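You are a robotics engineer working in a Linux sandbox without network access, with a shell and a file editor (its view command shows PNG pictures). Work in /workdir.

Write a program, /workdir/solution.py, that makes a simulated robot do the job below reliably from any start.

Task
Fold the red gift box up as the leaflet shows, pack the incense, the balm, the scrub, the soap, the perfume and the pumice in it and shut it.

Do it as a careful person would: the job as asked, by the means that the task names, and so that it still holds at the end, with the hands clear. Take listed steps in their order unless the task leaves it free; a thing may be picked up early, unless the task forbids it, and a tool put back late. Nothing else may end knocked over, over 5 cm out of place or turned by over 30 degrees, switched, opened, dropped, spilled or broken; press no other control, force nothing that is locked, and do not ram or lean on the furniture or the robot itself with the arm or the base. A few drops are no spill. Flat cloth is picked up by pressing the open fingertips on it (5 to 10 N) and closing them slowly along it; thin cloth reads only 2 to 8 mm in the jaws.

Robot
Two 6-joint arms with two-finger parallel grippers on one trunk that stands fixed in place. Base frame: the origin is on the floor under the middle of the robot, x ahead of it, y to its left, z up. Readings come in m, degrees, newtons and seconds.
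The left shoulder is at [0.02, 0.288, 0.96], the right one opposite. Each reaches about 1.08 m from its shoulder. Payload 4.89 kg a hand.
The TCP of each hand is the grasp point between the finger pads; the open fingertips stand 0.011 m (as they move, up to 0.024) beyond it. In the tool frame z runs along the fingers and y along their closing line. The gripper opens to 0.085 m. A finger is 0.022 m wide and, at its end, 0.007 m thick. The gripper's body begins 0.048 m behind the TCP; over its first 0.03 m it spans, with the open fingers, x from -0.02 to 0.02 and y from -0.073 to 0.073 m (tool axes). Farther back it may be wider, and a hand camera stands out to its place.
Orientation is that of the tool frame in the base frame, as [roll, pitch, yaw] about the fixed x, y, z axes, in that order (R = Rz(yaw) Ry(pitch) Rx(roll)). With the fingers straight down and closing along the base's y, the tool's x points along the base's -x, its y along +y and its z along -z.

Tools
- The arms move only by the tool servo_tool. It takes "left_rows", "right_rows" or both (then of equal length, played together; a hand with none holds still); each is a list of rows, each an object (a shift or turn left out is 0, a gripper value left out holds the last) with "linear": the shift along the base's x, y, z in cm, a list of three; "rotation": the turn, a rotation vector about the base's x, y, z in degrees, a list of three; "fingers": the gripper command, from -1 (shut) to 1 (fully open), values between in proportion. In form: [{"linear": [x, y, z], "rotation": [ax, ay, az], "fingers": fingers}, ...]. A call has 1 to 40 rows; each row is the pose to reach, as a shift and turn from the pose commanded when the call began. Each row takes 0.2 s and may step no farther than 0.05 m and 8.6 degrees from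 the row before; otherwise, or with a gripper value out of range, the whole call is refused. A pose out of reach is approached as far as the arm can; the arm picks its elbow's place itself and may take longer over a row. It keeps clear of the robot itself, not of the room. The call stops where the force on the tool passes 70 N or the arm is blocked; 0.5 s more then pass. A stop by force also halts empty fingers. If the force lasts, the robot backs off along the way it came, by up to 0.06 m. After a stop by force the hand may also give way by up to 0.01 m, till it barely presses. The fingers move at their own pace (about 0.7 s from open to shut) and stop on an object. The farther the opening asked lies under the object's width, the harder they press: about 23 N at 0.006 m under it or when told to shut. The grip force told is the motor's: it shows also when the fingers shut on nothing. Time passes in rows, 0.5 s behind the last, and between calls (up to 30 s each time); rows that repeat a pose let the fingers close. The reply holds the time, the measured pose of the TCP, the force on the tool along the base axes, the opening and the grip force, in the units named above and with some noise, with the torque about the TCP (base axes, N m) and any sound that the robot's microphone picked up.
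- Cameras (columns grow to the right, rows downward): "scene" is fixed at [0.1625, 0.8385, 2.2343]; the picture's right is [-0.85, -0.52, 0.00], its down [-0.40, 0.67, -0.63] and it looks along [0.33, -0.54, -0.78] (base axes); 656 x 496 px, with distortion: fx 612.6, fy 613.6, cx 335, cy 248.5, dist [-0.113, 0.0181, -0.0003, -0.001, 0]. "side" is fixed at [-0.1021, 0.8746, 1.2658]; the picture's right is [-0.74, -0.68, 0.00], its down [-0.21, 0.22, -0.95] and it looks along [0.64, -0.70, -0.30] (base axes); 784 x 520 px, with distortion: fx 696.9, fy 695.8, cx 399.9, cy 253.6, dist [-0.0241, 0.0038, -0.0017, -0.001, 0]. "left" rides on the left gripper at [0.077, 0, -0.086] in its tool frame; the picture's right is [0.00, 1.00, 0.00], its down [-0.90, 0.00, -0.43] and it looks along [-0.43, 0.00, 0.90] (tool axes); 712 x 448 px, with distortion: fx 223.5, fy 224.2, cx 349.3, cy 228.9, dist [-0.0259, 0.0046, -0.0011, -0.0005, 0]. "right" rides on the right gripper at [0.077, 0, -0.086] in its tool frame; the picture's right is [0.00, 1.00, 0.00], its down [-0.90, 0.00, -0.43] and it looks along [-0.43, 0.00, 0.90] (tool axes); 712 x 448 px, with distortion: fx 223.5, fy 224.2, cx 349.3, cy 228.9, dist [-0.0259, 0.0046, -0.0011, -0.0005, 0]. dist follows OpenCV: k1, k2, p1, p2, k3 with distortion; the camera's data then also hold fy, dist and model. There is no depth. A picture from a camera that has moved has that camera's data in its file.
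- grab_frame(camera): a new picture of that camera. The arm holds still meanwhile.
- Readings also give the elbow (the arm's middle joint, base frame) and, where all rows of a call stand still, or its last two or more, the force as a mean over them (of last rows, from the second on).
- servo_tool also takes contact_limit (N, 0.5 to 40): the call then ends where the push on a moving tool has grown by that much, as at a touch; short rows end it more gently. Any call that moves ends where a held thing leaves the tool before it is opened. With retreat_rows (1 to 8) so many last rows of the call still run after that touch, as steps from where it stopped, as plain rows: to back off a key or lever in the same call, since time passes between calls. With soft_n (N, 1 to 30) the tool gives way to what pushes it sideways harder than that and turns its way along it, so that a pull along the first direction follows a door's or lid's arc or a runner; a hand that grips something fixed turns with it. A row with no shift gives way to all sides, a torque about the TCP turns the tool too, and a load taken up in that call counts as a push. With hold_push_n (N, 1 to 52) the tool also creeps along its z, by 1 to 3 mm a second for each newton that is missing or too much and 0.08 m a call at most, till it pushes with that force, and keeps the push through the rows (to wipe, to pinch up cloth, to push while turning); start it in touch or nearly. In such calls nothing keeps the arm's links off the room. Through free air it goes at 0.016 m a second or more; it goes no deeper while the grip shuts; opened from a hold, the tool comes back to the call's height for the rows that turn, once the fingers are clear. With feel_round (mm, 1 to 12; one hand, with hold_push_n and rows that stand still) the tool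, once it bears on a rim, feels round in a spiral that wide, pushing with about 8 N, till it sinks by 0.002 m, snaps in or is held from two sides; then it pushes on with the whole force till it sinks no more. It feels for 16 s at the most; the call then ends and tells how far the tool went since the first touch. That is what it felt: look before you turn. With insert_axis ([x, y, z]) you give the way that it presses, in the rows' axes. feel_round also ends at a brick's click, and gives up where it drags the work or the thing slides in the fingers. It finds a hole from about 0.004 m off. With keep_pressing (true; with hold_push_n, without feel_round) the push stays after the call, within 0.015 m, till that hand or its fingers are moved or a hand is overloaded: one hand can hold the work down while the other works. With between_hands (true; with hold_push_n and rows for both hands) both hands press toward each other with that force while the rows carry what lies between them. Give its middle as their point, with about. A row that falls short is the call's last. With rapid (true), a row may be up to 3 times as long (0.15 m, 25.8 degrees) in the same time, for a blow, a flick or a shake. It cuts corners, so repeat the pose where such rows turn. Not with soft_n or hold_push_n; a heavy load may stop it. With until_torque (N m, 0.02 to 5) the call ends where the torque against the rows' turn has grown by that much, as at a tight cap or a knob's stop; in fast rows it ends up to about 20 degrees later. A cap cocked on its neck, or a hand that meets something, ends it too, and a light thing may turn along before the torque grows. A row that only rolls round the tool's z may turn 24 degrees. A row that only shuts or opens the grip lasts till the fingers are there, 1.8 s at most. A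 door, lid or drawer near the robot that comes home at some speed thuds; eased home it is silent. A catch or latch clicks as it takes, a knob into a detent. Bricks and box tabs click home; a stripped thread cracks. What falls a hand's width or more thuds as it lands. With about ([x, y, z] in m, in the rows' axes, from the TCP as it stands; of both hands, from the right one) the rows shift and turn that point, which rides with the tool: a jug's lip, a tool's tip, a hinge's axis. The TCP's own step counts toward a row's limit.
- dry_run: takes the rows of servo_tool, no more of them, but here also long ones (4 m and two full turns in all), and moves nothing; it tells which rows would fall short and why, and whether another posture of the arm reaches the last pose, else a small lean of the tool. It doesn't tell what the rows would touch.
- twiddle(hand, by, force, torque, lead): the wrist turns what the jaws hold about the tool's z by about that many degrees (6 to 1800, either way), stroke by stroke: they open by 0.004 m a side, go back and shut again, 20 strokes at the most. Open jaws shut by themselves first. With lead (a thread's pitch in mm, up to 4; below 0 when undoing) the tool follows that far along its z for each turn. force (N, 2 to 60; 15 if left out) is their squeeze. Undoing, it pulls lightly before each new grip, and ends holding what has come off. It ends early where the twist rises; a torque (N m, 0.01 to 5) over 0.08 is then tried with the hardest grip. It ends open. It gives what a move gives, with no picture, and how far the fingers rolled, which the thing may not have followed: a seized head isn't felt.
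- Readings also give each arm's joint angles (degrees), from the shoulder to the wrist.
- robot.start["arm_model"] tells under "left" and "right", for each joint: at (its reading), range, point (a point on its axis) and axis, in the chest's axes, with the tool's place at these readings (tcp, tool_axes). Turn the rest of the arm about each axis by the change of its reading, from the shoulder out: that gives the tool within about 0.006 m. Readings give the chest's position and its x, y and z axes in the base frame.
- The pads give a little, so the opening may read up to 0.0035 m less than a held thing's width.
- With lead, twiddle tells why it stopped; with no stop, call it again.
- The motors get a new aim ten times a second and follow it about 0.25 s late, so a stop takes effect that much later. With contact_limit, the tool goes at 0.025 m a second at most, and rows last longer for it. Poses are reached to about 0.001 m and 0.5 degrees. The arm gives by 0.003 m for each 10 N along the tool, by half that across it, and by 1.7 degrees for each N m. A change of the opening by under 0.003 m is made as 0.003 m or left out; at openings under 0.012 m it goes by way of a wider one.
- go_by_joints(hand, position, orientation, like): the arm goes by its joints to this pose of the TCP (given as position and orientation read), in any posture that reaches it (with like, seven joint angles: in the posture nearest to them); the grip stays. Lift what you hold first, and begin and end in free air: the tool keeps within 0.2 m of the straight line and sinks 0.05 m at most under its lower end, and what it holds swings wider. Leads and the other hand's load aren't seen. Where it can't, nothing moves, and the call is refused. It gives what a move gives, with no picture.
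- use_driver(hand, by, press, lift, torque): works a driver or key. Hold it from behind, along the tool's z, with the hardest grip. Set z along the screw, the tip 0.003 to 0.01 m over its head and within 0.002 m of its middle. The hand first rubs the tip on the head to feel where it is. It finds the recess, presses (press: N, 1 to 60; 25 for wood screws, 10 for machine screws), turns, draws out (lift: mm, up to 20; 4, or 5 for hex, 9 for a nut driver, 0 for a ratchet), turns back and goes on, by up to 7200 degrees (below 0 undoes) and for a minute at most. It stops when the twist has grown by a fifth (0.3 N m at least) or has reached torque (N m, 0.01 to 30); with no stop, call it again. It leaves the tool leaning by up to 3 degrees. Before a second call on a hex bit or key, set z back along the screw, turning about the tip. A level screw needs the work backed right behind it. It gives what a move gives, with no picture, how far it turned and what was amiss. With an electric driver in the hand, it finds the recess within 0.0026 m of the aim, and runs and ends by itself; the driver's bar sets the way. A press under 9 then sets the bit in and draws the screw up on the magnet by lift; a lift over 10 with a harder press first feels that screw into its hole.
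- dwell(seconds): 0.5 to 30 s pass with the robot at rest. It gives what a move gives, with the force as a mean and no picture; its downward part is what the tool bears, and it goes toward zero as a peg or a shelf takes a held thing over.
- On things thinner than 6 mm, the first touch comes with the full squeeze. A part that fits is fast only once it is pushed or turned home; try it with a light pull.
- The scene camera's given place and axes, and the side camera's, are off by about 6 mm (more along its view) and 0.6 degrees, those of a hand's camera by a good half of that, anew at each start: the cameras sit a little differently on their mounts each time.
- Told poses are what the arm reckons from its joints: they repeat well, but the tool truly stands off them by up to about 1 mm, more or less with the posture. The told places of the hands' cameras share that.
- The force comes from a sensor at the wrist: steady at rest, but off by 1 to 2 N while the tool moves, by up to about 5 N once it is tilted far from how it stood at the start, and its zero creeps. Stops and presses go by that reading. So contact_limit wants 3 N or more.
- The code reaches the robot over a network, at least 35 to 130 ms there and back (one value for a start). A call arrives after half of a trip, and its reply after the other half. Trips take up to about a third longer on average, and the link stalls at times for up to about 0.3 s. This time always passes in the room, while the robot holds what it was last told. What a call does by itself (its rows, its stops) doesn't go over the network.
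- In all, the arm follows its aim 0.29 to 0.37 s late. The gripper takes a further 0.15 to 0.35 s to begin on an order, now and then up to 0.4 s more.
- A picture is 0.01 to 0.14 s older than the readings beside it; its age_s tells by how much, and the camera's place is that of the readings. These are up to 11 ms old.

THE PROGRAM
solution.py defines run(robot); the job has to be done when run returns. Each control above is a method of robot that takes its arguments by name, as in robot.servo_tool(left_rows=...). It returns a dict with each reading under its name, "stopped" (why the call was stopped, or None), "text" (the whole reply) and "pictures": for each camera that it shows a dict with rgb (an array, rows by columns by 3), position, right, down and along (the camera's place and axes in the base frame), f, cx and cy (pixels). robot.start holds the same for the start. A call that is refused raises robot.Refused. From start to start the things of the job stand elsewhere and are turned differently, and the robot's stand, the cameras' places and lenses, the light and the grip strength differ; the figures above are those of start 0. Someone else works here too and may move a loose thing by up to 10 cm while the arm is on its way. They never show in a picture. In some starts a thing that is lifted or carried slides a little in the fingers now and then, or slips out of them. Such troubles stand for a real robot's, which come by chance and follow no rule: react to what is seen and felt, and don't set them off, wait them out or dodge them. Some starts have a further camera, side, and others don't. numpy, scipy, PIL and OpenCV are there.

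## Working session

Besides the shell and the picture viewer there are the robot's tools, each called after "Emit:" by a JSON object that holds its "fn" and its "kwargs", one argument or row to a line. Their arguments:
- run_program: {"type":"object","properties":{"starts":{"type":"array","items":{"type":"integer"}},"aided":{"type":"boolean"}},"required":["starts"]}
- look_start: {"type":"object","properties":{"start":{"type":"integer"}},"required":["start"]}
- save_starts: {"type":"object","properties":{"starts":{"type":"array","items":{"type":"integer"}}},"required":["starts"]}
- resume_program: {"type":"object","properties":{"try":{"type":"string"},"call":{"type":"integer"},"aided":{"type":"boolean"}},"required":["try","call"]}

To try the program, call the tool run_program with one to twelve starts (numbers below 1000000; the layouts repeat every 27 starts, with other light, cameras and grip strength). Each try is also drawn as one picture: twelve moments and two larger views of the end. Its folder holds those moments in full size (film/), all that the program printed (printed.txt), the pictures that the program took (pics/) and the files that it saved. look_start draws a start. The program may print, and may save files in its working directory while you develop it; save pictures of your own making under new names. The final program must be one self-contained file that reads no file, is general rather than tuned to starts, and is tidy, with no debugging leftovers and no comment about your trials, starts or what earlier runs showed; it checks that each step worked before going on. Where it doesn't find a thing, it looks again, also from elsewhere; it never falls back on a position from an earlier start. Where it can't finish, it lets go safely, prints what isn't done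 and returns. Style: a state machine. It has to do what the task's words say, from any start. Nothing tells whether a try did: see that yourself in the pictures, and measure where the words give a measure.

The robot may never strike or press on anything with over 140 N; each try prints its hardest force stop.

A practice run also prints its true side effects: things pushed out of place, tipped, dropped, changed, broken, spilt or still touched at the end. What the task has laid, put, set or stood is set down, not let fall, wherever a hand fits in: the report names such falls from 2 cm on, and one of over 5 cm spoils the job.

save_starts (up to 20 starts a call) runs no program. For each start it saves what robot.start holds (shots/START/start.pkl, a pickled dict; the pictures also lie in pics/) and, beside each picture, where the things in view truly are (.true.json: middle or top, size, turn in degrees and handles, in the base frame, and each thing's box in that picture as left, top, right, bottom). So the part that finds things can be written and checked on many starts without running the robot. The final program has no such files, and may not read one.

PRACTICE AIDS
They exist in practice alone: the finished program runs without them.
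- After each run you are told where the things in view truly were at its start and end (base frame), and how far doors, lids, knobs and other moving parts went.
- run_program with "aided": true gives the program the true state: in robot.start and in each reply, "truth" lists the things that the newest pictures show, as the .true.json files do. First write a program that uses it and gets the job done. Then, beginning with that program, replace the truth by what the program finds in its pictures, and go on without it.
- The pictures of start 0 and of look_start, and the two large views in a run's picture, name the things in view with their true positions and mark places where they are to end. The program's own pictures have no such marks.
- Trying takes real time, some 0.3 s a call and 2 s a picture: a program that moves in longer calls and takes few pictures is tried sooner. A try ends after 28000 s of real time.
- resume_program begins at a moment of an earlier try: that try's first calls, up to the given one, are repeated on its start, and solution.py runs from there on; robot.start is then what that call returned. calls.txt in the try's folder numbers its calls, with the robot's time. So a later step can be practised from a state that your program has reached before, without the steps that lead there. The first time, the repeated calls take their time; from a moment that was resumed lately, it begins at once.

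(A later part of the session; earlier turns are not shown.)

Emit:
{"fn": "run_program", "kwargs": {
  "starts": [0,1,4,7,8,9,14,16,19,20,24,26],
  "aided": true
}}

```text
start 0: the program ran to its end; ended at 19 s after 19 calls; force stops 0; side effects: none; picture: runs/033_start0/film.png
truly, at the start (base frame, m): red gift box middle [0.83, -0.134, 0.741], turned -166.0 degrees; incense middle [0.763, 0.208, 0.751], turned 153.0 degrees; red gift box inside top [0.83, -0.136, 0.743], turned -166.0 degrees; balm middle [0.739, 0.299, 0.751], turned 5.0 degrees; scrub middle [0.874, 0.364, 0.751], turned -40.0 degrees; soap middle [0.769, -0.499, 0.75], turned -3.0 degrees; perfume middle [0.721, -0.35, 0.751], turned 93.0 degrees; pumice middle [0.659, -0.367, 0.749], turned -114.0 degrees; red gift box right back ear middle [0.733, -0.267, 0.741], turned to 0.0 degrees (shut 90.0, open 0.0); red gift box right lid wing middle [0.768, -0.366, 0.741], turned to 0.0 degrees (shut 90.0, open 0.0); red gift box right side middle [0.707, -0.165, 0.741], turned to 0.0 degrees (shut 90.0, open 0.0); red gift box right front ear middle [0.681, -0.06, 0.741], turned to -0.0 degrees (shut 90.0, open 0.0); red gift box back wall middle [0.855, -0.237, 0.741], turned to -0.0 degrees (shut 90.0, open 0.0); red gift box lid middle [0.88, -0.335, 0.741], turned to 0.0 degrees (shut 90.0, open 0.0); red gift box inner wall middle [0.791, 0.023, 0.741], turned to -0.0 degrees (shut 90.0, open 0.0); red gift box wall top middle [0.797, -0.004, 0.741], turned to -0.0 degrees (shut 90.0, open 0.0)
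truly, at the end (base frame, m): red gift box middle [0.83, -0.134, 0.741], turned -166.0 degrees; incense middle [0.763, 0.208, 0.751], turned 153.0 degrees; red gift box inside top [0.83, -0.136, 0.743], turned -166.0 degrees; balm middle [0.739, 0.299, 0.751], turned 5.0 degrees; scrub middle [0.874, 0.364, 0.751], turned -40.0 degrees; soap middle [0.769, -0.499, 0.75], turned -3.0 degrees; perfume middle [0.721, -0.35, 0.751], turned 93.0 degrees; pumice middle [0.659, -0.367, 0.749], turned -114.0 degrees; red gift box right lid wing middle [0.768, -0.366, 0.741], turned to 0.0 degrees (shut 90.0, open 0.0); red gift box right back ear middle [0.733, -0.267, 0.741], turned to 0.0 degrees (shut 90.0, open 0.0); red gift box right side middle [0.707, -0.165, 0.741], turned to 0.0 degrees (shut 90.0, open 0.0); red gift box lid middle [0.88, -0.335, 0.741], turned to 0.0 degrees (shut 90.0, open 0.0); red gift box back wall middle [0.855, -0.237, 0.741], turned to -0.0 degrees (shut 90.0, open 0.0); red gift box lid flap middle [0.903, -0.429, 0.741], turned to 0.0 degrees (shut 90.0, open 0.0); red gift box right front ear middle [0.681, -0.06, 0.741], turned to -0.0 degrees (shut 90.0, open 0.0); gift box carton middle [1.205, 0.38, 0.785], turned -88.0 degrees
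truly, parts that move: red gift box right back ear turns from 90 (shut) to 0 (open) degrees: 0 at the start, 0 to 0 on the way, 0 at the end; red gift box right lid wing turns from 90 (shut) to 0 (open) degrees: 0 at the start, 0 to 0 on the way, 0 at the end; red gift box right side turns from 90 (shut) to 0 (open) degrees: 0 at the start, 0 to 0 on the way, 0 at the end; red gift box right front ear turns from 90 (shut) to 0 (open) degrees: -0 at the start, -0 to -0 on the way, -0 at the end; red gift box back wall turns from 90 (shut) to 0 (open) degrees: -0 at the start, -0 to -0 on the way, -0 at the end; red gift box lid turns from 90 (shut) to 0 (open) degrees: 0 at the start, 0 to 0 on the way, 0 at the end; red gift box inner wall turns from 90 (shut) to 0 (open) degrees: -0 at the start, -0 to -0 on the way, -0 at the end; red gift box wall top turns from 90 (shut) to 0 (open) degrees: -0 at the start, -0 to -0 on the way, -0 at the end
None

start 1: the program ran to its end; ended at 19 s after 19 calls; force stops 0; side effects: none; picture: runs/033_start1/film.png
truly, at the start (base frame, m): red gift box middle [0.77, 0.031, 0.741], turned -172.0 degrees; incense middle [0.762, 0.383, 0.751], turned -73.0 degrees; red gift box inside top [0.77, 0.03, 0.743], turned -172.0 degrees; balm middle [0.681, 0.305, 0.751], turned 108.0 degrees; scrub middle [1.013, 0.261, 0.751], turned 97.0 degrees; soap middle [0.747, -0.352, 0.75], turned -159.0 degrees; perfume middle [0.993, -0.294, 0.751], turned 165.0 degrees; pumice middle [0.806, -0.434, 0.749], turned 99.0 degrees; red gift box lid flap middle [0.81, -0.27, 0.741], turned to 0.0 degrees (shut 90.0, open 0.0); red gift box right lid wing middle [0.683, -0.192, 0.741], turned to 0.0 degrees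 (shut 90.0, open 0.0); red gift box lid middle [0.797, -0.174, 0.741], turned to 0.0 degrees (shut 90.0, open 0.0); red gift box inner wall middle [0.749, 0.191, 0.741], turned to 0.0 degrees (shut 90.0, open 0.0); red gift box right front ear middle [0.631, 0.121, 0.741], turned to -0.0 degrees (shut 90.0, open 0.0); red gift box wall top middle [0.752, 0.164, 0.741], turned to -0.0 degrees (shut 90.0, open 0.0); red gift box right back ear middle [0.659, -0.09, 0.741], turned to 0.0 degrees (shut 90.0, open 0.0); red gift box back wall middle [0.784, -0.074, 0.741], turned to -0.0 degrees (shut 90.0, open 0.0)
truly, at the end (base frame, m): red gift box middle [0.77, 0.031, 0.741], turned -172.0 degrees; incense middle [0.762, 0.383, 0.751], turned -73.0 degrees; red gift box inside top [0.77, 0.03, 0.743], turned -172.0 degrees; balm middle [0.681, 0.305, 0.751], turned 108.0 degrees; scrub middle [1.013, 0.261, 0.751], turned 97.0 degrees; soap middle [0.747, -0.352, 0.75], turned -159.0 degrees; perfume middle [0.993, -0.294, 0.751], turned 165.0 degrees; pumice middle [0.806, -0.434, 0.749], turned 99.0 degrees; red gift box lid flap middle [0.81, -0.27, 0.741], turned to 0.0 degrees (shut 90.0, open 0.0); red gift box left front ear middle [0.881, 0.154, 0.741], turned to -0.0 degrees (shut 90.0, open 0.0); red gift box left side middle [0.895, 0.048, 0.741], turned to 0.0 degrees (shut 90.0, open 0.0); red gift box lid middle [0.797, -0.174, 0.741], turned to 0.0 degrees (shut 90.0, open 0.0); red gift box inner wall middle [0.749, 0.191, 0.741], turned to 0.0 degrees (shut 90.0, open 0.0); red gift box wall top middle [0.752, 0.164, 0.741], turned to -0.0 degrees (shut 90.0, open 0.0); red gift box right lid wing middle [0.683, -0.192, 0.741], turned to 0.0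 degrees (shut 90.0, open 0.0); red gift box front wall middle [0.756, 0.137, 0.741], turned to -0.0 degrees (shut 90.0, open 0.0)
truly, parts that move: red gift box lid flap turns from 90 (shut) to 0 (open) degrees: 0 at the start, 0 to 0 on the way, 0 at the end; red gift box right lid wing turns from 90 (shut) to 0 (open) degrees: 0 at the start, 0 to 0 on the way, 0 at the end; red gift box lid turns from 90 (shut) to 0 (open) degrees: 0 at the start, 0 to 0 on the way, 0 at the end; red gift box inner wall turns from 90 (shut) to 0 (open) degrees: 0 at the start, 0 to 0 on the way, 0 at the end; red gift box right front ear turns from 90 (shut) to 0 (open) degrees: -0 at the start, -0 to -0 on the way, -0 at the end; red gift box wall top turns from 90 (shut) to 0 (open) degrees: -0 at the start, -0 to -0 on the way, -0 at the end; red gift box right back ear turns from 90 (shut) to 0 (open) degrees: 0 at the start, 0 to 0 on the way, 0 at the end; red gift box back wall turns from 90 (shut) to 0 (open) degrees: -0 at the start, -0 to -0 on the way, -0 at the end
None

start 4: the program ran to its end; ended at 20 s after 19 calls; force stops 0; side effects: none; picture: runs/033_start4/film.png
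truly, at the start (base frame, m): red gift box middle [0.766, -0.008, 0.741], turned -168.0 degrees; incense middle [0.945, 0.393, 0.751], turned 78.0 degrees; red gift box inside top [0.766, -0.01, 0.743], turned -168.0 degrees; balm middle [0.704, 0.368, 0.751], turned 164.0 degrees; scrub middle [0.882, 0.305, 0.751], turned 5.0 degrees; soap middle [0.675, -0.335, 0.75], turned 0.0 degrees; perfume middle [0.701, -0.469, 0.751], turned 62.0 degrees; pumice middle [0.936, -0.386, 0.749], turned -43.0 degrees; red gift box right lid wing middle [0.696, -0.238, 0.741], turned to 0.0 degrees (shut 90.0, open 0.0); red gift box right back ear middle [0.664, -0.138, 0.741], turned to 0.0 degrees (shut 90.0, open 0.0); red gift box lid flap middle [0.828, -0.305, 0.741], turned to 0.0 degrees (shut 90.0, open 0.0); red gift box lid middle [0.808, -0.211, 0.741], turned to 0.0 degrees (shut 90.0, open 0.0); red gift box inner wall middle [0.732, 0.15, 0.741], turned to 0.0 degrees (shut 90.0, open 0.0); red gift box wall top middle [0.738, 0.123, 0.741], turned to -0.0 degrees (shut 90.0, open 0.0); red gift box back wall middle [0.788, -0.112, 0.741], turned to -0.0 degrees (shut 90.0, open 0.0); red gift box right front ear middle [0.62, 0.071, 0.741], turned to -0.0 degrees (shut 90.0, open 0.0)
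truly, at the end (base frame, m): red gift box middle [0.766, -0.008, 0.741], turned -168.0 degrees; incense middle [0.945, 0.393, 0.751], turned 78.0 degrees; red gift box inside top [0.766, -0.01, 0.743], turned -168.0 degrees; balm middle [0.704, 0.368, 0.751], turned 164.0 degrees; scrub middle [0.882, 0.305, 0.751], turned 5.0 degrees; soap middle [0.675, -0.335, 0.75], turned 0.0 degrees; perfume middle [0.701, -0.469, 0.751], turned 62.0 degrees; pumice middle [0.936, -0.386, 0.749], turned -43.0 degrees; red gift box lid flap middle [0.828, -0.305, 0.741], turned to 0.0 degrees (shut 90.0, open 0.0); red gift box left front ear middle [0.867, 0.123, 0.741], turned to -0.0 degrees (shut 90.0, open 0.0); red gift box left lid wing middle [0.922, -0.19, 0.741], turned to 0.0 degrees (shut 90.0, open 0.0); red gift box lid middle [0.808, -0.211, 0.741], turned to 0.0 degrees (shut 90.0, open 0.0); red gift box inner wall middle [0.732, 0.15, 0.741], turned to 0.0 degrees (shut 90.0, open 0.0); red gift box wall top middle [0.738, 0.123, 0.741], turned to -0.0 degrees (shut 90.0, open 0.0); red gift box front wall middle [0.744, 0.096, 0.741], turned to -0.0 degrees (shut 90.0, open 0.0); red gift box right lid wing middle [0.696, -0.238, 0.741], turned to 0.0 degrees (shut 90.0, open 0.0)
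truly, parts that move: red gift box right lid wing turns from 90 (shut) to 0 (open) degrees: 0 at the start, 0 to 0 on the way, 0 at the end; red gift box right back ear turns from 90 (shut) to 0 (open) degrees: 0 at the start, 0 to 0 on the way, 0 at the end; red gift box lid flap turns from 90 (shut) to 0 (open) degrees: 0 at the start, 0 to 0 on the way, 0 at the end; red gift box lid turns from 90 (shut) to 0 (open) degrees: 0 at the start, 0 to 0 on the way, 0 at the end; red gift box inner wall turns from 90 (shut) to 0 (open) degrees: 0 at the start, 0 to 0 on the way, 0 at the end; red gift box wall top turns from 90 (shut) to 0 (open) degrees: -0 at the start, -0 to -0 on the way, -0 at the end; red gift box back wall turns from 90 (shut) to 0 (open) degrees: -0 at the start, -0 to -0 on the way, -0 at the end; red gift box right front ear turns from 90 (shut) to 0 (open) degrees: -0 at the start, -0 to -0 on the way, -0 at the end
None

start 7: the program ran to its end; ended at 19 s after 19 calls; force stops 0; side effects: none; picture: runs/033_start7/film.png
truly, at the start (base frame, m): red gift box middle [0.815, -0.179, 0.741], turned -166.0 degrees; incense middle [0.722, 0.241, 0.751], turned -93.0 degrees; red gift box inside top [0.816, -0.181, 0.743], turned -166.0 degrees; balm middle [0.836, 0.18, 0.751], turned -24.0 degrees; scrub middle [0.931, 0.117, 0.751], turned -1.0 degrees; soap middle [0.756, -0.56, 0.75], turned 129.0 degrees; perfume middle [0.921, -0.574, 0.751], turned 175.0 degrees; pumice middle [0.634, -0.37, 0.749], turned -2.0 degrees; red gift box right back ear middle [0.718, -0.312, 0.741], turned to 0.0 degrees (shut 90.0, open 0.0); red gift box right lid wing middle [0.753, -0.411, 0.741], turned to 0.0 degrees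 (shut 90.0, open 0.0); red gift box right side middle [0.693, -0.209, 0.741], turned to 0.0 degrees (shut 90.0, open 0.0); red gift box right front ear middle [0.668, -0.105, 0.741], turned to -0.0 degrees (shut 90.0, open 0.0); red gift box inner wall middle [0.777, -0.022, 0.741], turned to -0.0 degrees (shut 90.0, open 0.0); red gift box wall top middle [0.784, -0.049, 0.741], turned to -0.0 degrees (shut 90.0, open 0.0); red gift box front wall middle [0.79, -0.076, 0.741], turned to -0.0 degrees (shut 90.0, open 0.0); red gift box back wall middle [0.841, -0.282, 0.741], turned to -0.0 degrees (shut 90.0, open 0.0)
truly, at the end (base frame, m): red gift box middle [0.815, -0.179, 0.741], turned -166.0 degrees; incense middle [0.722, 0.241, 0.751], turned -93.0 degrees; red gift box inside top [0.816, -0.181, 0.743], turned -166.0 degrees; balm middle [0.836, 0.18, 0.751], turned -24.0 degrees; scrub middle [0.931, 0.117, 0.751], turned -1.0 degrees; soap middle [0.756, -0.56, 0.75], turned 129.0 degrees; perfume middle [0.921, -0.574, 0.751], turned 175.0 degrees; pumice middle [0.634, -0.37, 0.749], turned -2.0 degrees; red gift box right back ear middle [0.718, -0.312, 0.741], turned to 0.0 degrees (shut 90.0, open 0.0); red gift box right lid wing middle [0.753, -0.411, 0.741], turned to 0.0 degrees (shut 90.0, open 0.0); red gift box right side middle [0.693, -0.209, 0.741], turned to 0.0 degrees (shut 90.0, open 0.0); red gift box left front ear middle [0.912, -0.045, 0.741], turned to -0.0 degrees (shut 90.0, open 0.0); red gift box inner wall middle [0.777, -0.022, 0.741], turned to -0.0 degrees (shut 90.0, open 0.0); red gift box wall top middle [0.784, -0.049, 0.741], turned to -0.0 degrees (shut 90.0, open 0.0); red gift box back wall middle [0.841,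 -0.282, 0.741], turned to -0.0 degrees (shut 90.0, open 0.0); red gift box lid middle [0.865, -0.381, 0.741], turned to 0.0 degrees (shut 90.0, open 0.0)
truly, parts that move: red gift box right back ear turns from 90 (shut) to 0 (open) degrees: 0 at the start, 0 to 0 on the way, 0 at the end; red gift box right lid wing turns from 90 (shut) to 0 (open) degrees: 0 at the start, 0 to 0 on the way, 0 at the end; red gift box right side turns from 90 (shut) to 0 (open) degrees: 0 at the start, 0 to 0 on the way, 0 at the end; red gift box right front ear turns from 90 (shut) to 0 (open) degrees: -0 at the start, -0 to -0 on the way, -0 at the end; red gift box inner wall turns from 90 (shut) to 0 (open) degrees: -0 at the start, -0 to -0 on the way, -0 at the end; red gift box wall top turns from 90 (shut) to 0 (open) degrees: -0 at the start, -0 to -0 on the way, -0 at the end; red gift box front wall turns from 90 (shut) to 0 (open) degrees: -0 at the start, -0 to -0 on the way, -0 at the end; red gift box back wall turns from 90 (shut) to 0 (open) degrees: -0 at the start, -0 to -0 on the way, -0 at the end
None

start 8: the program ran to its end; ended at 18 s after 19 calls; force stops 0; side effects: none; picture: runs/033_start8/film.png
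truly, at the start (base frame, m): red gift box middle [0.776, -0.087, 0.741], turned -25.0 degrees; incense middle [0.662, 0.143, 0.751], turned -117.0 degrees; red gift box inside top [0.777, -0.085, 0.743], turned -25.0 degrees; balm middle [0.773, 0.338, 0.751], turned 97.0 degrees; scrub middle [0.951, 0.249, 0.751], turned 89.0 degrees; soap middle [0.876, -0.48, 0.75], turned 102.0 degrees; perfume middle [0.71, -0.438, 0.751], turned -9.0 degrees; pumice middle [0.873, -0.356, 0.749], turned 62.0 degrees; red gift box left back ear middle [0.706, 0.062, 0.741], turned to 0.0 degrees (shut 90.0, open 0.0); red gift box left lid wing middle [0.759, 0.153, 0.741], turned to 0.0 degrees (shut 90.0, open 0.0); red gift box left side middle [0.661, -0.034, 0.741], turned to 0.0 degrees (shut 90.0, open 0.0); red gift box inner wall middle [0.709, -0.234, 0.741], turned to -0.0 degrees (shut 90.0, open 0.0); red gift box wall top middle [0.72, -0.209, 0.741], turned to -0.0 degrees (shut 90.0, open 0.0); red gift box back wall middle [0.82, 0.01, 0.741], turned to -0.0 degrees (shut 90.0, open 0.0); red gift box lid middle [0.863, 0.101, 0.741], turned to 0.0 degrees (shut 90.0, open 0.0); red gift box left front ear middle [0.617, -0.132, 0.741], turned to -0.0 degrees (shut 90.0, open 0.0)
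truly, at the end (base frame, m): red gift box middle [0.776, -0.087, 0.741], turned -25.0 degrees; incense middle [0.662, 0.143, 0.751], turned -117.0 degrees; red gift box inside top [0.777, -0.085, 0.743], turned -25.0 degrees; balm middle [0.773, 0.338, 0.751], turned 97.0 degrees; scrub middle [0.951, 0.249, 0.751], turned 89.0 degrees; soap middle [0.876, -0.48, 0.75], turned 102.0 degrees; perfume middle [0.71, -0.438, 0.751], turned -9.0 degrees; pumice middle [0.873, -0.356, 0.749], turned 62.0 degrees; red gift box lid flap middle [0.903, 0.189, 0.741], turned to 0.0 degrees (shut 90.0, open 0.0); red gift box right front ear middle [0.846, -0.237, 0.741], turned to -0.0 degrees (shut 90.0, open 0.0); red gift box lid middle [0.863, 0.101, 0.741], turned to 0.0 degrees (shut 90.0, open 0.0); red gift box right lid wing middle [0.969, 0.056, 0.741], turned to 0.0 degrees (shut 90.0, open 0.0); red gift box left lid wing middle [0.759, 0.153, 0.741], turned to 0.0 degrees (shut 90.0, open 0.0); red gift box inner wall middle [0.709, -0.234, 0.741], turned to -0.0 degrees (shut 90.0, open 0.0); red gift box wall top middle [0.72, -0.209, 0.741], turned to -0.0 degrees (shut 90.0, open 0.0); red gift box right side middle [0.891, -0.14, 0.741], turned to 0.0 degrees (shut 90.0, open 0.0)
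truly, parts that move: red gift box left back ear turns from 90 (shut) to 0 (open) degrees: 0 at the start, 0 to 0 on the way, 0 at the end; red gift box left lid wing turns from 90 (shut) to 0 (open) degrees: 0 at the start, 0 to 0 on the way, 0 at the end; red gift box left side turns from 90 (shut) to 0 (open) degrees: 0 at the start, 0 to 0 on the way, 0 at the end; red gift box inner wall turns from 90 (shut) to 0 (open) degrees: -0 at the start, -0 to -0 on the way, -0 at the end; red gift box wall top turns from 90 (shut) to 0 (open) degrees: -0 at the start, -0 to -0 on the way, -0 at the end; red gift box back wall turns from 90 (shut) to 0 (open) degrees: -0 at the start, -0 to -0 on the way, -0 at the end; red gift box lid turns from 90 (shut) to 0 (open) degrees: 0 at the start, 0 to 0 on the way, 0 at the end; red gift box left front ear turns from 90 (shut) to 0 (open) degrees: -0 at the start, -0 to -0 on the way, -0 at the end
None

start 9: the program ran to its end; ended at 19 s after 19 calls; force stops 0; side effects: none; picture: runs/033_start9/film.png
truly, at the start (base frame, m): red gift box middle [0.806, -0.019, 0.741], turned 150.0 degrees; incense middle [0.683, 0.325, 0.751], turned -57.0 degrees; red gift box inside top [0.806, -0.02, 0.743], turned 150.0 degrees; balm middle [0.983, 0.338, 0.751], turned 30.0 degrees; scrub middle [0.874, 0.262, 0.751], turned 32.0 degrees; soap middle [0.728, -0.485, 0.75], turned -75.0 degrees; perfume middle [0.627, -0.371, 0.751], turned -7.0 degrees; pumice middle [0.811, -0.415, 0.749], turned 91.0 degrees; red gift box lid flap middle [0.656, -0.283, 0.741], turned to 0.0 degrees (shut 90.0, open 0.0); red gift box right lid wing middle [0.602, -0.144, 0.741], turned to 0.0 degrees (shut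 90.0, open 0.0); red gift box lid middle [0.704, -0.199, 0.741], turned to 0.0 degrees (shut 90.0, open 0.0); red gift box right front ear middle [0.75, 0.137, 0.741], turned to -0.0 degrees (shut 90.0, open 0.0); red gift box right back ear middle [0.645, -0.048, 0.741], turned to 0.0 degrees (shut 90.0, open 0.0); red gift box left lid wing middle [0.803, -0.259, 0.741], turned to 0.0 degrees (shut 90.0, open 0.0); red gift box back wall middle [0.754, -0.111, 0.741], turned to -0.0 degrees (shut 90.0, open 0.0); red gift box right side middle [0.697, 0.044, 0.741], turned to 0.0 degrees (shut 90.0, open 0.0)
truly, at the end (base frame, m): red gift box middle [0.806, -0.019, 0.741], turned 150.0 degrees; incense middle [0.683, 0.325, 0.751], turned -57.0 degrees; red gift box inside top [0.806, -0.02, 0.743], turned 150.0 degrees; balm middle [0.983, 0.338, 0.751], turned 30.0 degrees; scrub middle [0.874, 0.262, 0.751], turned 32.0 degrees; soap middle [0.728, -0.485, 0.75], turned -75.0 degrees; perfume middle [0.627, -0.371, 0.751], turned -7.0 degrees; pumice middle [0.811, -0.415, 0.749], turned 91.0 degrees; red gift box left lid wing middle [0.803, -0.259, 0.741], turned to 0.0 degrees (shut 90.0, open 0.0); red gift box inner wall middle [0.886, 0.122, 0.741], turned to -0.0 degrees (shut 90.0, open 0.0); red gift box wall top middle [0.873, 0.098, 0.741], turned to -0.0 degrees (shut 90.0, open 0.0); red gift box right front ear middle [0.75, 0.137, 0.741], turned to -0.0 degrees (shut 90.0, open 0.0); red gift box front wall middle [0.859, 0.074, 0.741], turned to -0.0 degrees (shut 90.0, open 0.0); red gift box lid flap middle [0.656, -0.283, 0.741], turned to 0.0 degrees (shut 90.0, open 0.0); red gift box lid middle [0.704, -0.199, 0.741], turned to 0.0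 degrees (shut 90.0, open 0.0); red gift box left back ear middle [0.864, -0.173, 0.741], turned to 0.0 degrees (shut 90.0, open 0.0)
truly, parts that move: red gift box lid flap turns from 90 (shut) to 0 (open) degrees: 0 at the start, 0 to 0 on the way, 0 at the end; red gift box right lid wing turns from 90 (shut) to 0 (open) degrees: 0 at the start, 0 to 0 on the way, 0 at the end; red gift box lid turns from 90 (shut) to 0 (open) degrees: 0 at the start, 0 to 0 on the way, 0 at the end; red gift box right front ear turns from 90 (shut) to 0 (open) degrees: -0 at the start, -0 to -0 on the way, -0 at the end; red gift box right back ear turns from 90 (shut) to 0 (open) degrees: 0 at the start, 0 to 0 on the way, 0 at the end; red gift box left lid wing turns from 90 (shut) to 0 (open) degrees: 0 at the start, 0 to 0 on the way, 0 at the end; red gift box back wall turns from 90 (shut) to 0 (open) degrees: -0 at the start, -0 to -0 on the way, -0 at the end; red gift box right side turns from 90 (shut) to 0 (open) degrees: 0 at the start, 0 to 0 on the way, 0 at the end
None

start 14: the program ran to its end; ended at 19 s after 19 calls; force stops 0; side effects: none; picture: runs/033_start14/film.png
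truly, at the start (base frame, m): red gift box middle [0.785, 0.004, 0.741], turned -169.0 degrees; incense middle [0.863, 0.314, 0.751], turned 130.0 degrees; red gift box inside top [0.786, 0.002, 0.743], turned -169.0 degrees; balm middle [0.695, 0.3, 0.751], turned 11.0 degrees; scrub middle [0.77, 0.268, 0.751], turned 143.0 degrees; soap middle [0.786, -0.415, 0.75], turned -86.0 degrees; perfume middle [0.651, -0.388, 0.751], turned 168.0 degrees; pumice middle [1.039, -0.283, 0.749], turned 81.0 degrees; red gift box right front ear middle [0.641, 0.084, 0.741], turned to -0.0 degrees (shut 90.0, open 0.0); red gift box right lid wing middle [0.713, -0.225, 0.741], turned to 0.0 degrees (shut 90.0, open 0.0); red gift box inner wall middle [0.754, 0.162, 0.741], turned to -0.0 degrees (shut 90.0, open 0.0); red gift box wall top middle [0.759, 0.135, 0.741], turned to -0.0 degrees (shut 90.0, open 0.0); red gift box lid flap middle [0.845, -0.294, 0.741], turned to 0.0 degrees (shut 90.0, open 0.0); red gift box front wall middle [0.764, 0.108, 0.741], turned to -0.0 degrees (shut 90.0, open 0.0); red gift box right back ear middle [0.683, -0.125, 0.741], turned to 0.0 degrees (shut 90.0, open 0.0); red gift box lid middle [0.826, -0.199, 0.741], turned to 0.0 degrees (shut 90.0, open 0.0)
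truly, at the end (base frame, m): red gift box middle [0.785, 0.004, 0.741], turned -169.0 degrees; incense middle [0.863, 0.314, 0.751], turned 130.0 degrees; red gift box inside top [0.786, 0.002, 0.743], turned -169.0 degrees; balm middle [0.695, 0.3, 0.751], turned 11.0 degrees; scrub middle [0.77, 0.268, 0.751], turned 143.0 degrees; soap middle [0.786, -0.415, 0.75], turned -86.0 degrees; perfume middle [0.651, -0.388, 0.751], turned 168.0 degrees; pumice middle [1.039, -0.283, 0.749], turned 81.0 degrees; red gift box inner wall middle [0.754, 0.162, 0.741], turned to -0.0 degrees (shut 90.0, open 0.0); red gift box left lid wing middle [0.94, -0.18, 0.741], turned to 0.0 degrees (shut 90.0, open 0.0); red gift box wall top middle [0.759, 0.135, 0.741], turned to -0.0 degrees (shut 90.0, open 0.0); red gift box lid flap middle [0.845, -0.294, 0.741], turned to 0.0 degrees (shut 90.0, open 0.0); red gift box front wall middle [0.764, 0.108, 0.741], turned to -0.0 degrees (shut 90.0, open 0.0); red gift box left front ear middle [0.888, 0.134, 0.741], turned to -0.0 degrees (shut 90.0, open 0.0); red gift box lid middle [0.826, -0.199, 0.741], turned to 0.0 degrees (shut 90.0, open 0.0); red gift box left back ear middle [0.93, -0.075, 0.741], turned to 0.0 degrees (shut 90.0, open 0.0)
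truly, parts that move: red gift box right front ear turns from 90 (shut) to 0 (open) degrees: -0 at the start, -0 to -0 on the way, -0 at the end; red gift box right lid wing turns from 90 (shut) to 0 (open) degrees: 0 at the start, 0 to 0 on the way, 0 at the end; red gift box inner wall turns from 90 (shut) to 0 (open) degrees: -0 at the start, -0 to -0 on the way, -0 at the end; red gift box wall top turns from 90 (shut) to 0 (open) degrees: -0 at the start, -0 to -0 on the way, -0 at the end; red gift box lid flap turns from 90 (shut) to 0 (open) degrees: 0 at the start, 0 to 0 on the way, 0 at the end; red gift box front wall turns from 90 (shut) to 0 (open) degrees: -0 at the start, -0 to -0 on the way, -0 at the end; red gift box right back ear turns from 90 (shut) to 0 (open) degrees: 0 at the start, 0 to 0 on the way, 0 at the end; red gift box lid turns from 90 (shut) to 0 (open) degrees: 0 at the start, 0 to 0 on the way, 0 at the end
None

start 16: the program ran to its end; ended at 20 s after 19 calls; force stops 0; side effects: none; picture: runs/033_start16/film.png
truly, at the start (base frame, m): red gift box middle [0.806, -0.034, 0.741], turned -172.0 degrees; incense middle [0.7, 0.209, 0.751], turned 112.0 degrees; red gift box inside top [0.807, -0.036, 0.743], turned -172.0 degrees; balm middle [0.865, 0.267, 0.751], turned 146.0 degrees; scrub middle [0.914, 0.346, 0.751], turned -88.0 degrees; soap middle [0.721, -0.4, 0.75], turned -44.0 degrees; perfume middle [1.069, -0.38, 0.751], turned 165.0 degrees; pumice middle [0.657, -0.32, 0.749], turned -79.0 degrees; red gift box right back ear middle [0.696, -0.156, 0.741], turned to 0.0 degrees (shut 90.0, open 0.0); red gift box right lid wing middle [0.721, -0.258, 0.741], turned to 0.0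 degrees (shut 90.0, open 0.0); red gift box right side middle [0.681, -0.052, 0.741], turned to 0.0 degrees (shut 90.0, open 0.0); red gift box right front ear middle [0.666, 0.055, 0.741], turned to -0.0 degrees (shut 90.0, open 0.0); red gift box inner wall middle [0.784, 0.126, 0.741], turned to -0.0 degrees (shut 90.0, open 0.0); red gift box wall top middle [0.787, 0.099, 0.741], turned to -0.0 degrees (shut 90.0, open 0.0); red gift box front wall middle [0.791, 0.071, 0.741], turned to -0.0 degrees (shut 90.0, open 0.0); red gift box back wall middle [0.821, -0.139, 0.741], turned to -0.0 degrees (shut 90.0, open 0.0)
truly, at the end (base frame, m): red gift box middle [0.806, -0.034, 0.741], turned -172.0 degrees; incense middle [0.7, 0.209, 0.751], turned 112.0 degrees; red gift box inside top [0.807, -0.036, 0.743], turned -172.0 degrees; balm middle [0.865, 0.267, 0.751], turned 146.0 degrees; scrub middle [0.914, 0.346, 0.751], turned -88.0 degrees; soap middle [0.721, -0.4, 0.75], turned -44.0 degrees; perfume middle [1.069, -0.38, 0.751], turned 165.0 degrees; pumice middle [0.657, -0.32, 0.749], turned -79.0 degrees; red gift box right lid wing middle [0.721, -0.258, 0.741], turned to 0.0 degrees (shut 90.0, open 0.0); red gift box right back ear middle [0.696, -0.156, 0.741], turned to 0.0 degrees (shut 90.0, open 0.0); red gift box lid flap middle [0.849, -0.335, 0.741], turned to 0.0 degrees (shut 90.0, open 0.0); red gift box lid middle [0.835, -0.239, 0.741], turned to 0.0 degrees (shut 90.0, open 0.0); gift box carton middle [1.155, 0.43, 0.785], turned -88.0 degrees; red gift box back wall middle [0.821, -0.139, 0.741], turned to -0.0 degrees (shut 90.0, open 0.0); red gift box inner wall middle [0.784, 0.126, 0.741], turned to -0.0 degrees (shut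 90.0, open 0.0); red gift box left front ear middle [0.916, 0.09, 0.741], turned to -0.0 degrees (shut 90.0, open 0.0)
truly, parts that move: red gift box right back ear turns from 90 (shut) to 0 (open) degrees: 0 at the start, 0 to 0 on the way, 0 at the end; red gift box right lid wing turns from 90 (shut) to 0 (open) degrees: 0 at the start, 0 to 0 on the way, 0 at the end; red gift box right side turns from 90 (shut) to 0 (open) degrees: 0 at the start, 0 to 0 on the way, 0 at the end; red gift box right front ear turns from 90 (shut) to 0 (open) degrees: -0 at the start, -0 to -0 on the way, -0 at the end; red gift box inner wall turns from 90 (shut) to 0 (open) degrees: -0 at the start, -0 to -0 on the way, -0 at the end; red gift box wall top turns from 90 (shut) to 0 (open) degrees: -0 at the start, -0 to -0 on the way, -0 at the end; red gift box front wall turns from 90 (shut) to 0 (open) degrees: -0 at the start, -0 to -0 on the way, -0 at the end; red gift box back wall turns from 90 (shut) to 0 (open) degrees: -0 at the start, -0 to -0 on the way, -0 at the end
None

start 19: the program ran to its end; ended at 19 s after 19 calls; force stops 0; side effects: none; picture: runs/033_start19/film.png
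truly, at the start (base frame, m): red gift box middle [0.827, 0.004, 0.741], turned 166.0 degrees; incense middle [0.992, 0.246, 0.751], turned 44.0 degrees; red gift box inside top [0.827, 0.003, 0.743], turned 166.0 degrees; balm middle [0.643, 0.414, 0.751], turned 149.0 degrees; scrub middle [0.787, 0.406, 0.751], turned 14.0 degrees; soap middle [0.794, -0.378, 0.75], turned 30.0 degrees; perfume middle [0.871, -0.474, 0.751], turned -130.0 degrees; pumice middle [0.678, -0.383, 0.749], turned -122.0 degrees; red gift box right front ear middle [0.731, 0.139, 0.741], turned to -0.0 degrees (shut 90.0, open 0.0); red gift box lid flap middle [0.753, -0.29, 0.741], turned to 0.0 degrees (shut 90.0, open 0.0); red gift box right lid wing middle [0.663, -0.171, 0.741], turned to 0.0 degrees (shut 90.0, open 0.0); red gift box lid middle [0.777, -0.197, 0.741], turned to 0.0 degrees (shut 90.0, open 0.0); red gift box right side middle [0.705, 0.035, 0.741], turned to 0.0 degrees (shut 90.0, open 0.0); red gift box left lid wing middle [0.888, -0.228, 0.741], turned to 0.0 degrees (shut 90.0, open 0.0); red gift box back wall middle [0.801, -0.099, 0.741], turned to -0.0 degrees (shut 90.0, open 0.0); red gift box right back ear middle [0.679, -0.067, 0.741], turned to 0.0 degrees (shut 90.0, open 0.0)
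truly, at the end (base frame, m): red gift box middle [0.827, 0.004, 0.741], turned 166.0 degrees; incense middle [0.992, 0.246, 0.751], turned 44.0 degrees; red gift box inside top [0.827, 0.003, 0.743], turned 166.0 degrees; balm middle [0.643, 0.414, 0.751], turned 149.0 degrees; scrub middle [0.787, 0.406, 0.751], turned 14.0 degrees; soap middle [0.794, -0.378, 0.75], turned 30.0 degrees; perfume middle [0.871, -0.474, 0.751], turned -130.0 degrees; pumice middle [0.678, -0.383, 0.749], turned -122.0 degrees; red gift box lid flap middle [0.753, -0.29, 0.741], turned to 0.0 degrees (shut 90.0, open 0.0); red gift box lid middle [0.777, -0.197, 0.741], turned to 0.0 degrees (shut 90.0, open 0.0); red gift box right lid wing middle [0.663, -0.171, 0.741], turned to 0.0 degrees (shut 90.0, open 0.0); red gift box left lid wing middle [0.888, -0.228, 0.741], turned to 0.0 degrees (shut 90.0, open 0.0); red gift box inner wall middle [0.867, 0.161, 0.741], turned to -0.0 degrees (shut 90.0, open 0.0); red gift box right front ear middle [0.731, 0.139, 0.741], turned to -0.0 degrees (shut 90.0, open 0.0); red gift box wall top middle [0.86, 0.134, 0.741], turned to -0.0 degrees (shut 90.0, open 0.0); red gift box back wall middle [0.801, -0.099, 0.741], turned to -0.0 degrees (shut 90.0, open 0.0)
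truly, parts that move: red gift box right front ear turns from 90 (shut) to 0 (open) degrees: -0 at the start, -0 to -0 on the way, -0 at the end; red gift box lid flap turns from 90 (shut) to 0 (open) degrees: 0 at the start, 0 to 0 on the way, 0 at the end; red gift box right lid wing turns from 90 (shut) to 0 (open) degrees: 0 at the start, 0 to 0 on the way, 0 at the end; red gift box lid turns from 90 (shut) to 0 (open) degrees: 0 at the start, 0 to 0 on the way, 0 at the end; red gift box right side turns from 90 (shut) to 0 (open) degrees: 0 at the start, 0 to 0 on the way, 0 at the end; red gift box left lid wing turns from 90 (shut) to 0 (open) degrees: 0 at the start, 0 to 0 on the way, 0 at the end; red gift box back wall turns from 90 (shut) to 0 (open) degrees: -0 at the start, -0 to -0 on the way, -0 at the end; red gift box right back ear turns from 90 (shut) to 0 (open) degrees: 0 at the start, 0 to 0 on the way, 0 at the end
None

start 20: the program ran to its end; ended at 19 s after 19 calls; force stops 0; side effects: none; picture: runs/033_start20/film.png
truly, at the start (base frame, m): red gift box middle [0.836, -0.113, 0.741], turned 138.0 degrees; incense middle [0.972, 0.343, 0.751], turned -54.0 degrees; red gift box inside top [0.834, -0.114, 0.743], turned 138.0 degrees; balm middle [0.887, 0.324, 0.751], turned -111.0 degrees; scrub middle [0.757, 0.288, 0.751], turned -94.0 degrees; soap middle [0.857, -0.429, 0.75], turned -8.0 degrees; perfume middle [0.804, -0.508, 0.751], turned 154.0 degrees; pumice middle [1.029, -0.258, 0.749], turned -88.0 degrees; red gift box lid flap middle [0.632, -0.338, 0.741], turned to 0.0 degrees (shut 90.0, open 0.0); red gift box lid middle [0.697, -0.267, 0.741], turned to -0.0 degrees (shut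 90.0, open 0.0); red gift box right lid wing middle [0.609, -0.192, 0.741], turned to 0.0 degrees (shut 90.0, open 0.0); red gift box left lid wing middle [0.781, -0.347, 0.741], turned to 0.0 degrees (shut 90.0, open 0.0); red gift box back wall middle [0.764, -0.192, 0.741], turned to -0.0 degrees (shut 90.0, open 0.0); red gift box right back ear middle [0.671, -0.107, 0.741], turned to 0.0 degrees (shut 90.0, open 0.0); red gift box left back ear middle [0.858, -0.276, 0.741], turned to 0.0 degrees (shut 90.0, open 0.0)
truly, at the end (base frame, m): red gift box middle [0.836, -0.113, 0.741], turned 138.0 degrees; incense middle [0.972, 0.343, 0.751], turned -54.0 degrees; red gift box inside top [0.834, -0.114, 0.743], turned 138.0 degrees; balm middle [0.887, 0.324, 0.751], turned -111.0 degrees; scrub middle [0.757, 0.288, 0.751], turned -94.0 degrees; soap middle [0.857, -0.429, 0.75], turned -8.0 degrees; perfume middle [0.804, -0.508, 0.751], turned 154.0 degrees; pumice middle [1.029, -0.258, 0.749], turned -88.0 degrees; red gift box left side middle [0.929, -0.197, 0.741], turned to 0.0 degrees (shut 90.0, open 0.0); red gift box left back ear middle [0.858, -0.276, 0.741], turned to 0.0 degrees (shut 90.0, open 0.0); red gift box left front ear middle [1.001, -0.118, 0.741], turned to -0.0 degrees (shut 90.0, open 0.0); red gift box left lid wing middle [0.781, -0.347, 0.741], turned to 0.0 degrees (shut 90.0, open 0.0); red gift box back wall middle [0.764, -0.192, 0.741], turned to -0.0 degrees (shut 90.0, open 0.0); red gift box front wall middle [0.907, -0.034, 0.741], turned to -0.0 degrees (shut 90.0, open 0.0); red gift box right front ear middle [0.814, 0.051, 0.741], turned to -0.0 degrees (shut 90.0, open 0.0); red gift box wall top middle [0.925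, -0.013, 0.741], turned to -0.0 degrees (shut 90.0, open 0.0)
truly, parts that move: red gift box lid flap turns from 90 (shut) to 0 (open) degrees: 0 at the start, 0 to 0 on the way, 0 at the end; red gift box lid turns from 90 (shut) to 0 (open) degrees: -0 at the start, -0 to -0 on the way, -0 at the end; red gift box right lid wing turns from 90 (shut) to 0 (open) degrees: 0 at the start, 0 to 0 on the way, 0 at the end; red gift box left lid wing turns from 90 (shut) to 0 (open) degrees: 0 at the start, 0 to 0 on the way, 0 at the end; red gift box back wall turns from 90 (shut) to 0 (open) degrees: -0 at the start, -0 to -0 on the way, -0 at the end; red gift box right back ear turns from 90 (shut) to 0 (open) degrees: 0 at the start, 0 to 0 on the way, 0 at the end; red gift box left back ear turns from 90 (shut) to 0 (open) degrees: 0 at the start, 0 to 0 on the way, 0 at the end; red gift box left side turns from 90 (shut) to 0 (open) degrees: 0 at the start, 0 to 0 on the way, 0 at the end
None

start 24: the program ran to its end; ended at 20 s after 19 calls; force stops 0; side effects: none; picture: runs/033_start24/film.png
truly, at the start (base frame, m): red gift box middle [0.795, 0.016, 0.741], turned -178.0 degrees; incense middle [0.791, 0.279, 0.751], turned -53.0 degrees; red gift box inside top [0.795, 0.014, 0.743], turned -178.0 degrees; balm middle [0.696, 0.303, 0.751], turned 175.0 degrees; scrub middle [0.634, 0.177, 0.751], turned -42.0 degrees; soap middle [0.676, -0.51, 0.75], turned -139.0 degrees; perfume middle [0.621, -0.307, 0.751], turned -76.0 degrees; pumice middle [0.885, -0.464, 0.749], turned 39.0 degrees; red gift box right front ear middle [0.666, 0.12, 0.741], turned to -0.0 degrees (shut 90.0, open 0.0); red gift box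 inner wall middle [0.79, 0.178, 0.741], turned to -0.0 degrees (shut 90.0, open 0.0); red gift box wall top middle [0.791, 0.15, 0.741], turned to -0.0 degrees (shut 90.0, open 0.0); red gift box right lid wing middle [0.686, -0.198, 0.741], turned to 0.0 degrees (shut 90.0, open 0.0); red gift box front wall middle [0.792, 0.122, 0.741], turned to -0.0 degrees (shut 90.0, open 0.0); red gift box right back ear middle [0.672, -0.093, 0.741], turned to 0.0 degrees (shut 90.0, open 0.0); red gift box right side middle [0.669, 0.012, 0.741], turned to 0.0 degrees (shut 90.0, open 0.0); red gift box lid middle [0.801, -0.191, 0.741], turned to 0.0 degrees (shut 90.0, open 0.0)
truly, at the end (base frame, m): red gift box middle [0.795, 0.016, 0.741], turned -178.0 degrees; incense middle [0.791, 0.279, 0.751], turned -53.0 degrees; red gift box inside top [0.795, 0.014, 0.743], turned -178.0 degrees; balm middle [0.696, 0.303, 0.751], turned 175.0 degrees; scrub middle [0.634, 0.177, 0.751], turned -42.0 degrees; soap middle [0.676, -0.51, 0.75], turned -139.0 degrees; perfume middle [0.621, -0.307, 0.751], turned -76.0 degrees; pumice middle [0.885, -0.464, 0.749], turned 39.0 degrees; red gift box right front ear middle [0.666, 0.12, 0.741], turned to -0.0 degrees (shut 90.0, open 0.0); red gift box inner wall middle [0.79, 0.178, 0.741], turned to -0.0 degrees (shut 90.0, open 0.0); red gift box wall top middle [0.791, 0.15, 0.741], turned to -0.0 degrees (shut 90.0, open 0.0); red gift box lid flap middle [0.804, -0.288, 0.741], turned to 0.0 degrees (shut 90.0, open 0.0); red gift box front wall middle [0.792, 0.122, 0.741], turned to -0.0 degrees (shut 90.0, open 0.0); red gift box right side middle [0.669, 0.012, 0.741], turned to 0.0 degrees (shut 90.0, open 0.0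); red gift box left lid wing middle [0.917, -0.191, 0.741], turned to 0.0 degrees (shut 90.0, open 0.0); red gift box lid middle [0.801, -0.191, 0.741], turned to 0.0 degrees (shut 90.0, open 0.0)
truly, parts that move: red gift box right front ear turns from 90 (shut) to 0 (open) degrees: -0 at the start, -0 to -0 on the way, -0 at the end; red gift box inner wall turns from 90 (shut) to 0 (open) degrees: -0 at the start, -0 to -0 on the way, -0 at the end; red gift box wall top turns from 90 (shut) to 0 (open) degrees: -0 at the start, -0 to -0 on the way, -0 at the end; red gift box right lid wing turns from 90 (shut) to 0 (open) degrees: 0 at the start, 0 to 0 on the way, 0 at the end; red gift box front wall turns from 90 (shut) to 0 (open) degrees: -0 at the start, -0 to -0 on the way, -0 at the end; red gift box right back ear turns from 90 (shut) to 0 (open) degrees: 0 at the start, 0 to 0 on the way, 0 at the end; red gift box right side turns from 90 (shut) to 0 (open) degrees: 0 at the start, 0 to 0 on the way, 0 at the end; red gift box lid turns from 90 (shut) to 0 (open) degrees: 0 at the start, 0 to 0 on the way, 0 at the end
None

start 26: the program ran to its end; ended at 20 s after 19 calls; force stops 0; side effects: none; picture: runs/033_start26/film.png
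truly, at the start (base frame, m): red gift box middle [0.796, 0.051, 0.741], turned 159.0 degrees; incense middle [0.664, 0.354, 0.751], turned -37.0 degrees; red gift box inside top [0.795, 0.05, 0.743], turned 159.0 degrees; balm middle [1.012, 0.282, 0.751], turned -62.0 degrees; scrub middle [0.922, 0.271, 0.751], turned -112.0 degrees; soap middle [0.677, -0.453, 0.75], turned 172.0 degrees; perfume middle [0.943, -0.284, 0.751], turned 120.0 degrees; pumice middle [0.791, -0.333, 0.749], turned -49.0 degrees; red gift box right front ear middle [0.717, 0.197, 0.741], turned to -0.0 degrees (shut 90.0, open 0.0); red gift box inner wall middle [0.854, 0.202, 0.741], turned to -0.0 degrees (shut 90.0, open 0.0); red gift box wall top middle [0.844, 0.177, 0.741], turned to -0.0 degrees (shut 90.0, open 0.0); red gift box lid flap middle [0.687, -0.232, 0.741], turned to 0.0 degrees (shut 90.0, open 0.0); red gift box front wall middle [0.834, 0.151, 0.741], turned to -0.0 degrees (shut 90.0, open 0.0); red gift box right side middle [0.678, 0.097, 0.741], turned to 0.0 degrees (shut 90.0, open 0.0); red gift box lid middle [0.722, -0.142, 0.741], turned to 0.0 degrees (shut 90.0, open 0.0); red gift box right lid wing middle [0.612, -0.103, 0.741], turned to 0.0 degrees (shut 90.0, open 0.0)
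truly, at the end (base frame, m): red gift box middle [0.796, 0.051, 0.741], turned 159.0 degrees; incense middle [0.664, 0.354, 0.751], turned -37.0 degrees; red gift box inside top [0.795, 0.05, 0.743], turned 159.0 degrees; balm middle [1.012, 0.282, 0.751], turned -62.0 degrees; scrub middle [0.922, 0.271, 0.751], turned -112.0 degrees; soap middle [0.677, -0.453, 0.75], turned 172.0 degrees; perfume middle [0.943, -0.284, 0.751], turned 120.0 degrees; pumice middle [0.791, -0.333, 0.749], turned -49.0 degrees; red gift box inner wall middle [0.854, 0.202, 0.741], turned to -0.0 degrees (shut 90.0, open 0.0); red gift box wall top middle [0.844, 0.177, 0.741], turned to -0.0 degrees (shut 90.0, open 0.0); red gift box lid flap middle [0.687, -0.232, 0.741], turned to 0.0 degrees (shut 90.0, open 0.0); red gift box front wall middle [0.834, 0.151, 0.741], turned to -0.0 degrees (shut 90.0, open 0.0); red gift box left lid wing middle [0.829, -0.187, 0.741], turned to 0.0 degrees (shut 90.0, open 0.0); red gift box left front ear middle [0.952, 0.106, 0.741], turned to -0.0 degrees (shut 90.0, open 0.0); red gift box lid middle [0.722, -0.142, 0.741], turned to 0.0 degrees (shut 90.0, open 0.0); red gift box right front ear middle [0.717, 0.197, 0.741], turned to -0.0 degrees (shut 90.0, open 0.0)
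truly, parts that move: red gift box right front ear turns from 90 (shut) to 0 (open) degrees: -0 at the start, -0 to -0 on the way, -0 at the end; red gift box inner wall turns from 90 (shut) to 0 (open) degrees: -0 at the start, -0 to -0 on the way, -0 at the end; red gift box wall top turns from 90 (shut) to 0 (open) degrees: -0 at the start, -0 to -0 on the way, -0 at the end; red gift box lid flap turns from 90 (shut) to 0 (open) degrees: 0 at the start, 0 to 0 on the way, 0 at the end; red gift box front wall turns from 90 (shut) to 0 (open) degrees: -0 at the start, -0 to -0 on the way, -0 at the end; red gift box right side turns from 90 (shut) to 0 (open) degrees: 0 at the start, 0 to 0 on the way, 0 at the end; red gift box lid turns from 90 (shut) to 0 (open) degrees: 0 at the start, 0 to 0 on the way, 0 at the end; red gift box right lid wing turns from 90 (shut) to 0 (open) degrees: 0 at the start, 0 to 0 on the way, 0 at the end
None
```

```bash
cd /workdir; ls -la --time-style=full-iso runs/ | tail -13 | awk '{print $7,$9}'; ls runs/033_start0/pics; head -c 600 runs/033_start0/calls.txt; python3 - <<'E'
import cv2,glob,numpy as np
ims=[]
for s in (4,14,19,20):
    f=sorted(glob.glob(f'/workdir/runs/033_start{s}/pics/*.png'))
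    f=[x for x in f if int(x.split('/')[-1][:3])>3 and 'scene' not in x]
    ims+= [cv2.resize(cv2.imread(x),None,fx=0.66,fy=0.66,interpolation=cv2.INTER_AREA) for x in (f[0],f[1],f[2],f[-1])]
cv2.imwrite('/workdir/dev/a.png',np.vstack([np.hstack(ims[i:i+4]) for i in range(0,16,4)]))
E
```

```text
16:08:48.053696518 032_start3
16:16:28.357713342 033_start0
16:16:27.957713327 033_start1
16:16:59.961714497 033_start14
16:16:27.033713294 033_start16
16:16:44.681713939 033_start19
16:16:44.349713926 033_start20
16:17:02.041714573 033_start24
16:16:28.165713335 033_start26
16:17:00.645714522 033_start4
16:17:01.089714538 033_start7
16:16:45.315629441 033_start8
16:16:45.521713969 033_start9
000_left.json
000_left.png
000_right.json
000_right.png
000_scene.json
000_scene.png
000_side.json
000_side.png
001_left.json
001_left.png
002_right.json
002_right.png
003_scene.json
003_scene.png
005_left.json
005_left.png
006_right.json
006_right.png
007_scene.json
007_scene.png
009_left.json
009_left.png
012_left.json
012_left.png
014_left.json
014_left.png
017_right.json
017_right.png
019_right.json
019_right.png
021_right.json
021_right.png
1 0.1 s grab_frame
2 0.3 s grab_frame
3 0.4 s grab_frame
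4 3.2 s servo_tool
5 3.3 s grab_frame
6 3.5 s grab_frame
7 3.6 s grab_frame
8 6.6 s servo_tool
9 6.7 s grab_frame
10 8.8 s servo_tool
11 8.9 s grab_frame
12 11.1 s servo_tool
13 11.2 s grab_frame
14 14.4 s servo_tool
15 14.5 s grab_frame
16 16.7 s servo_tool
17 16.8 s grab_frame
18 18.6 s servo_tool
19 18.7 s grab_frame
```

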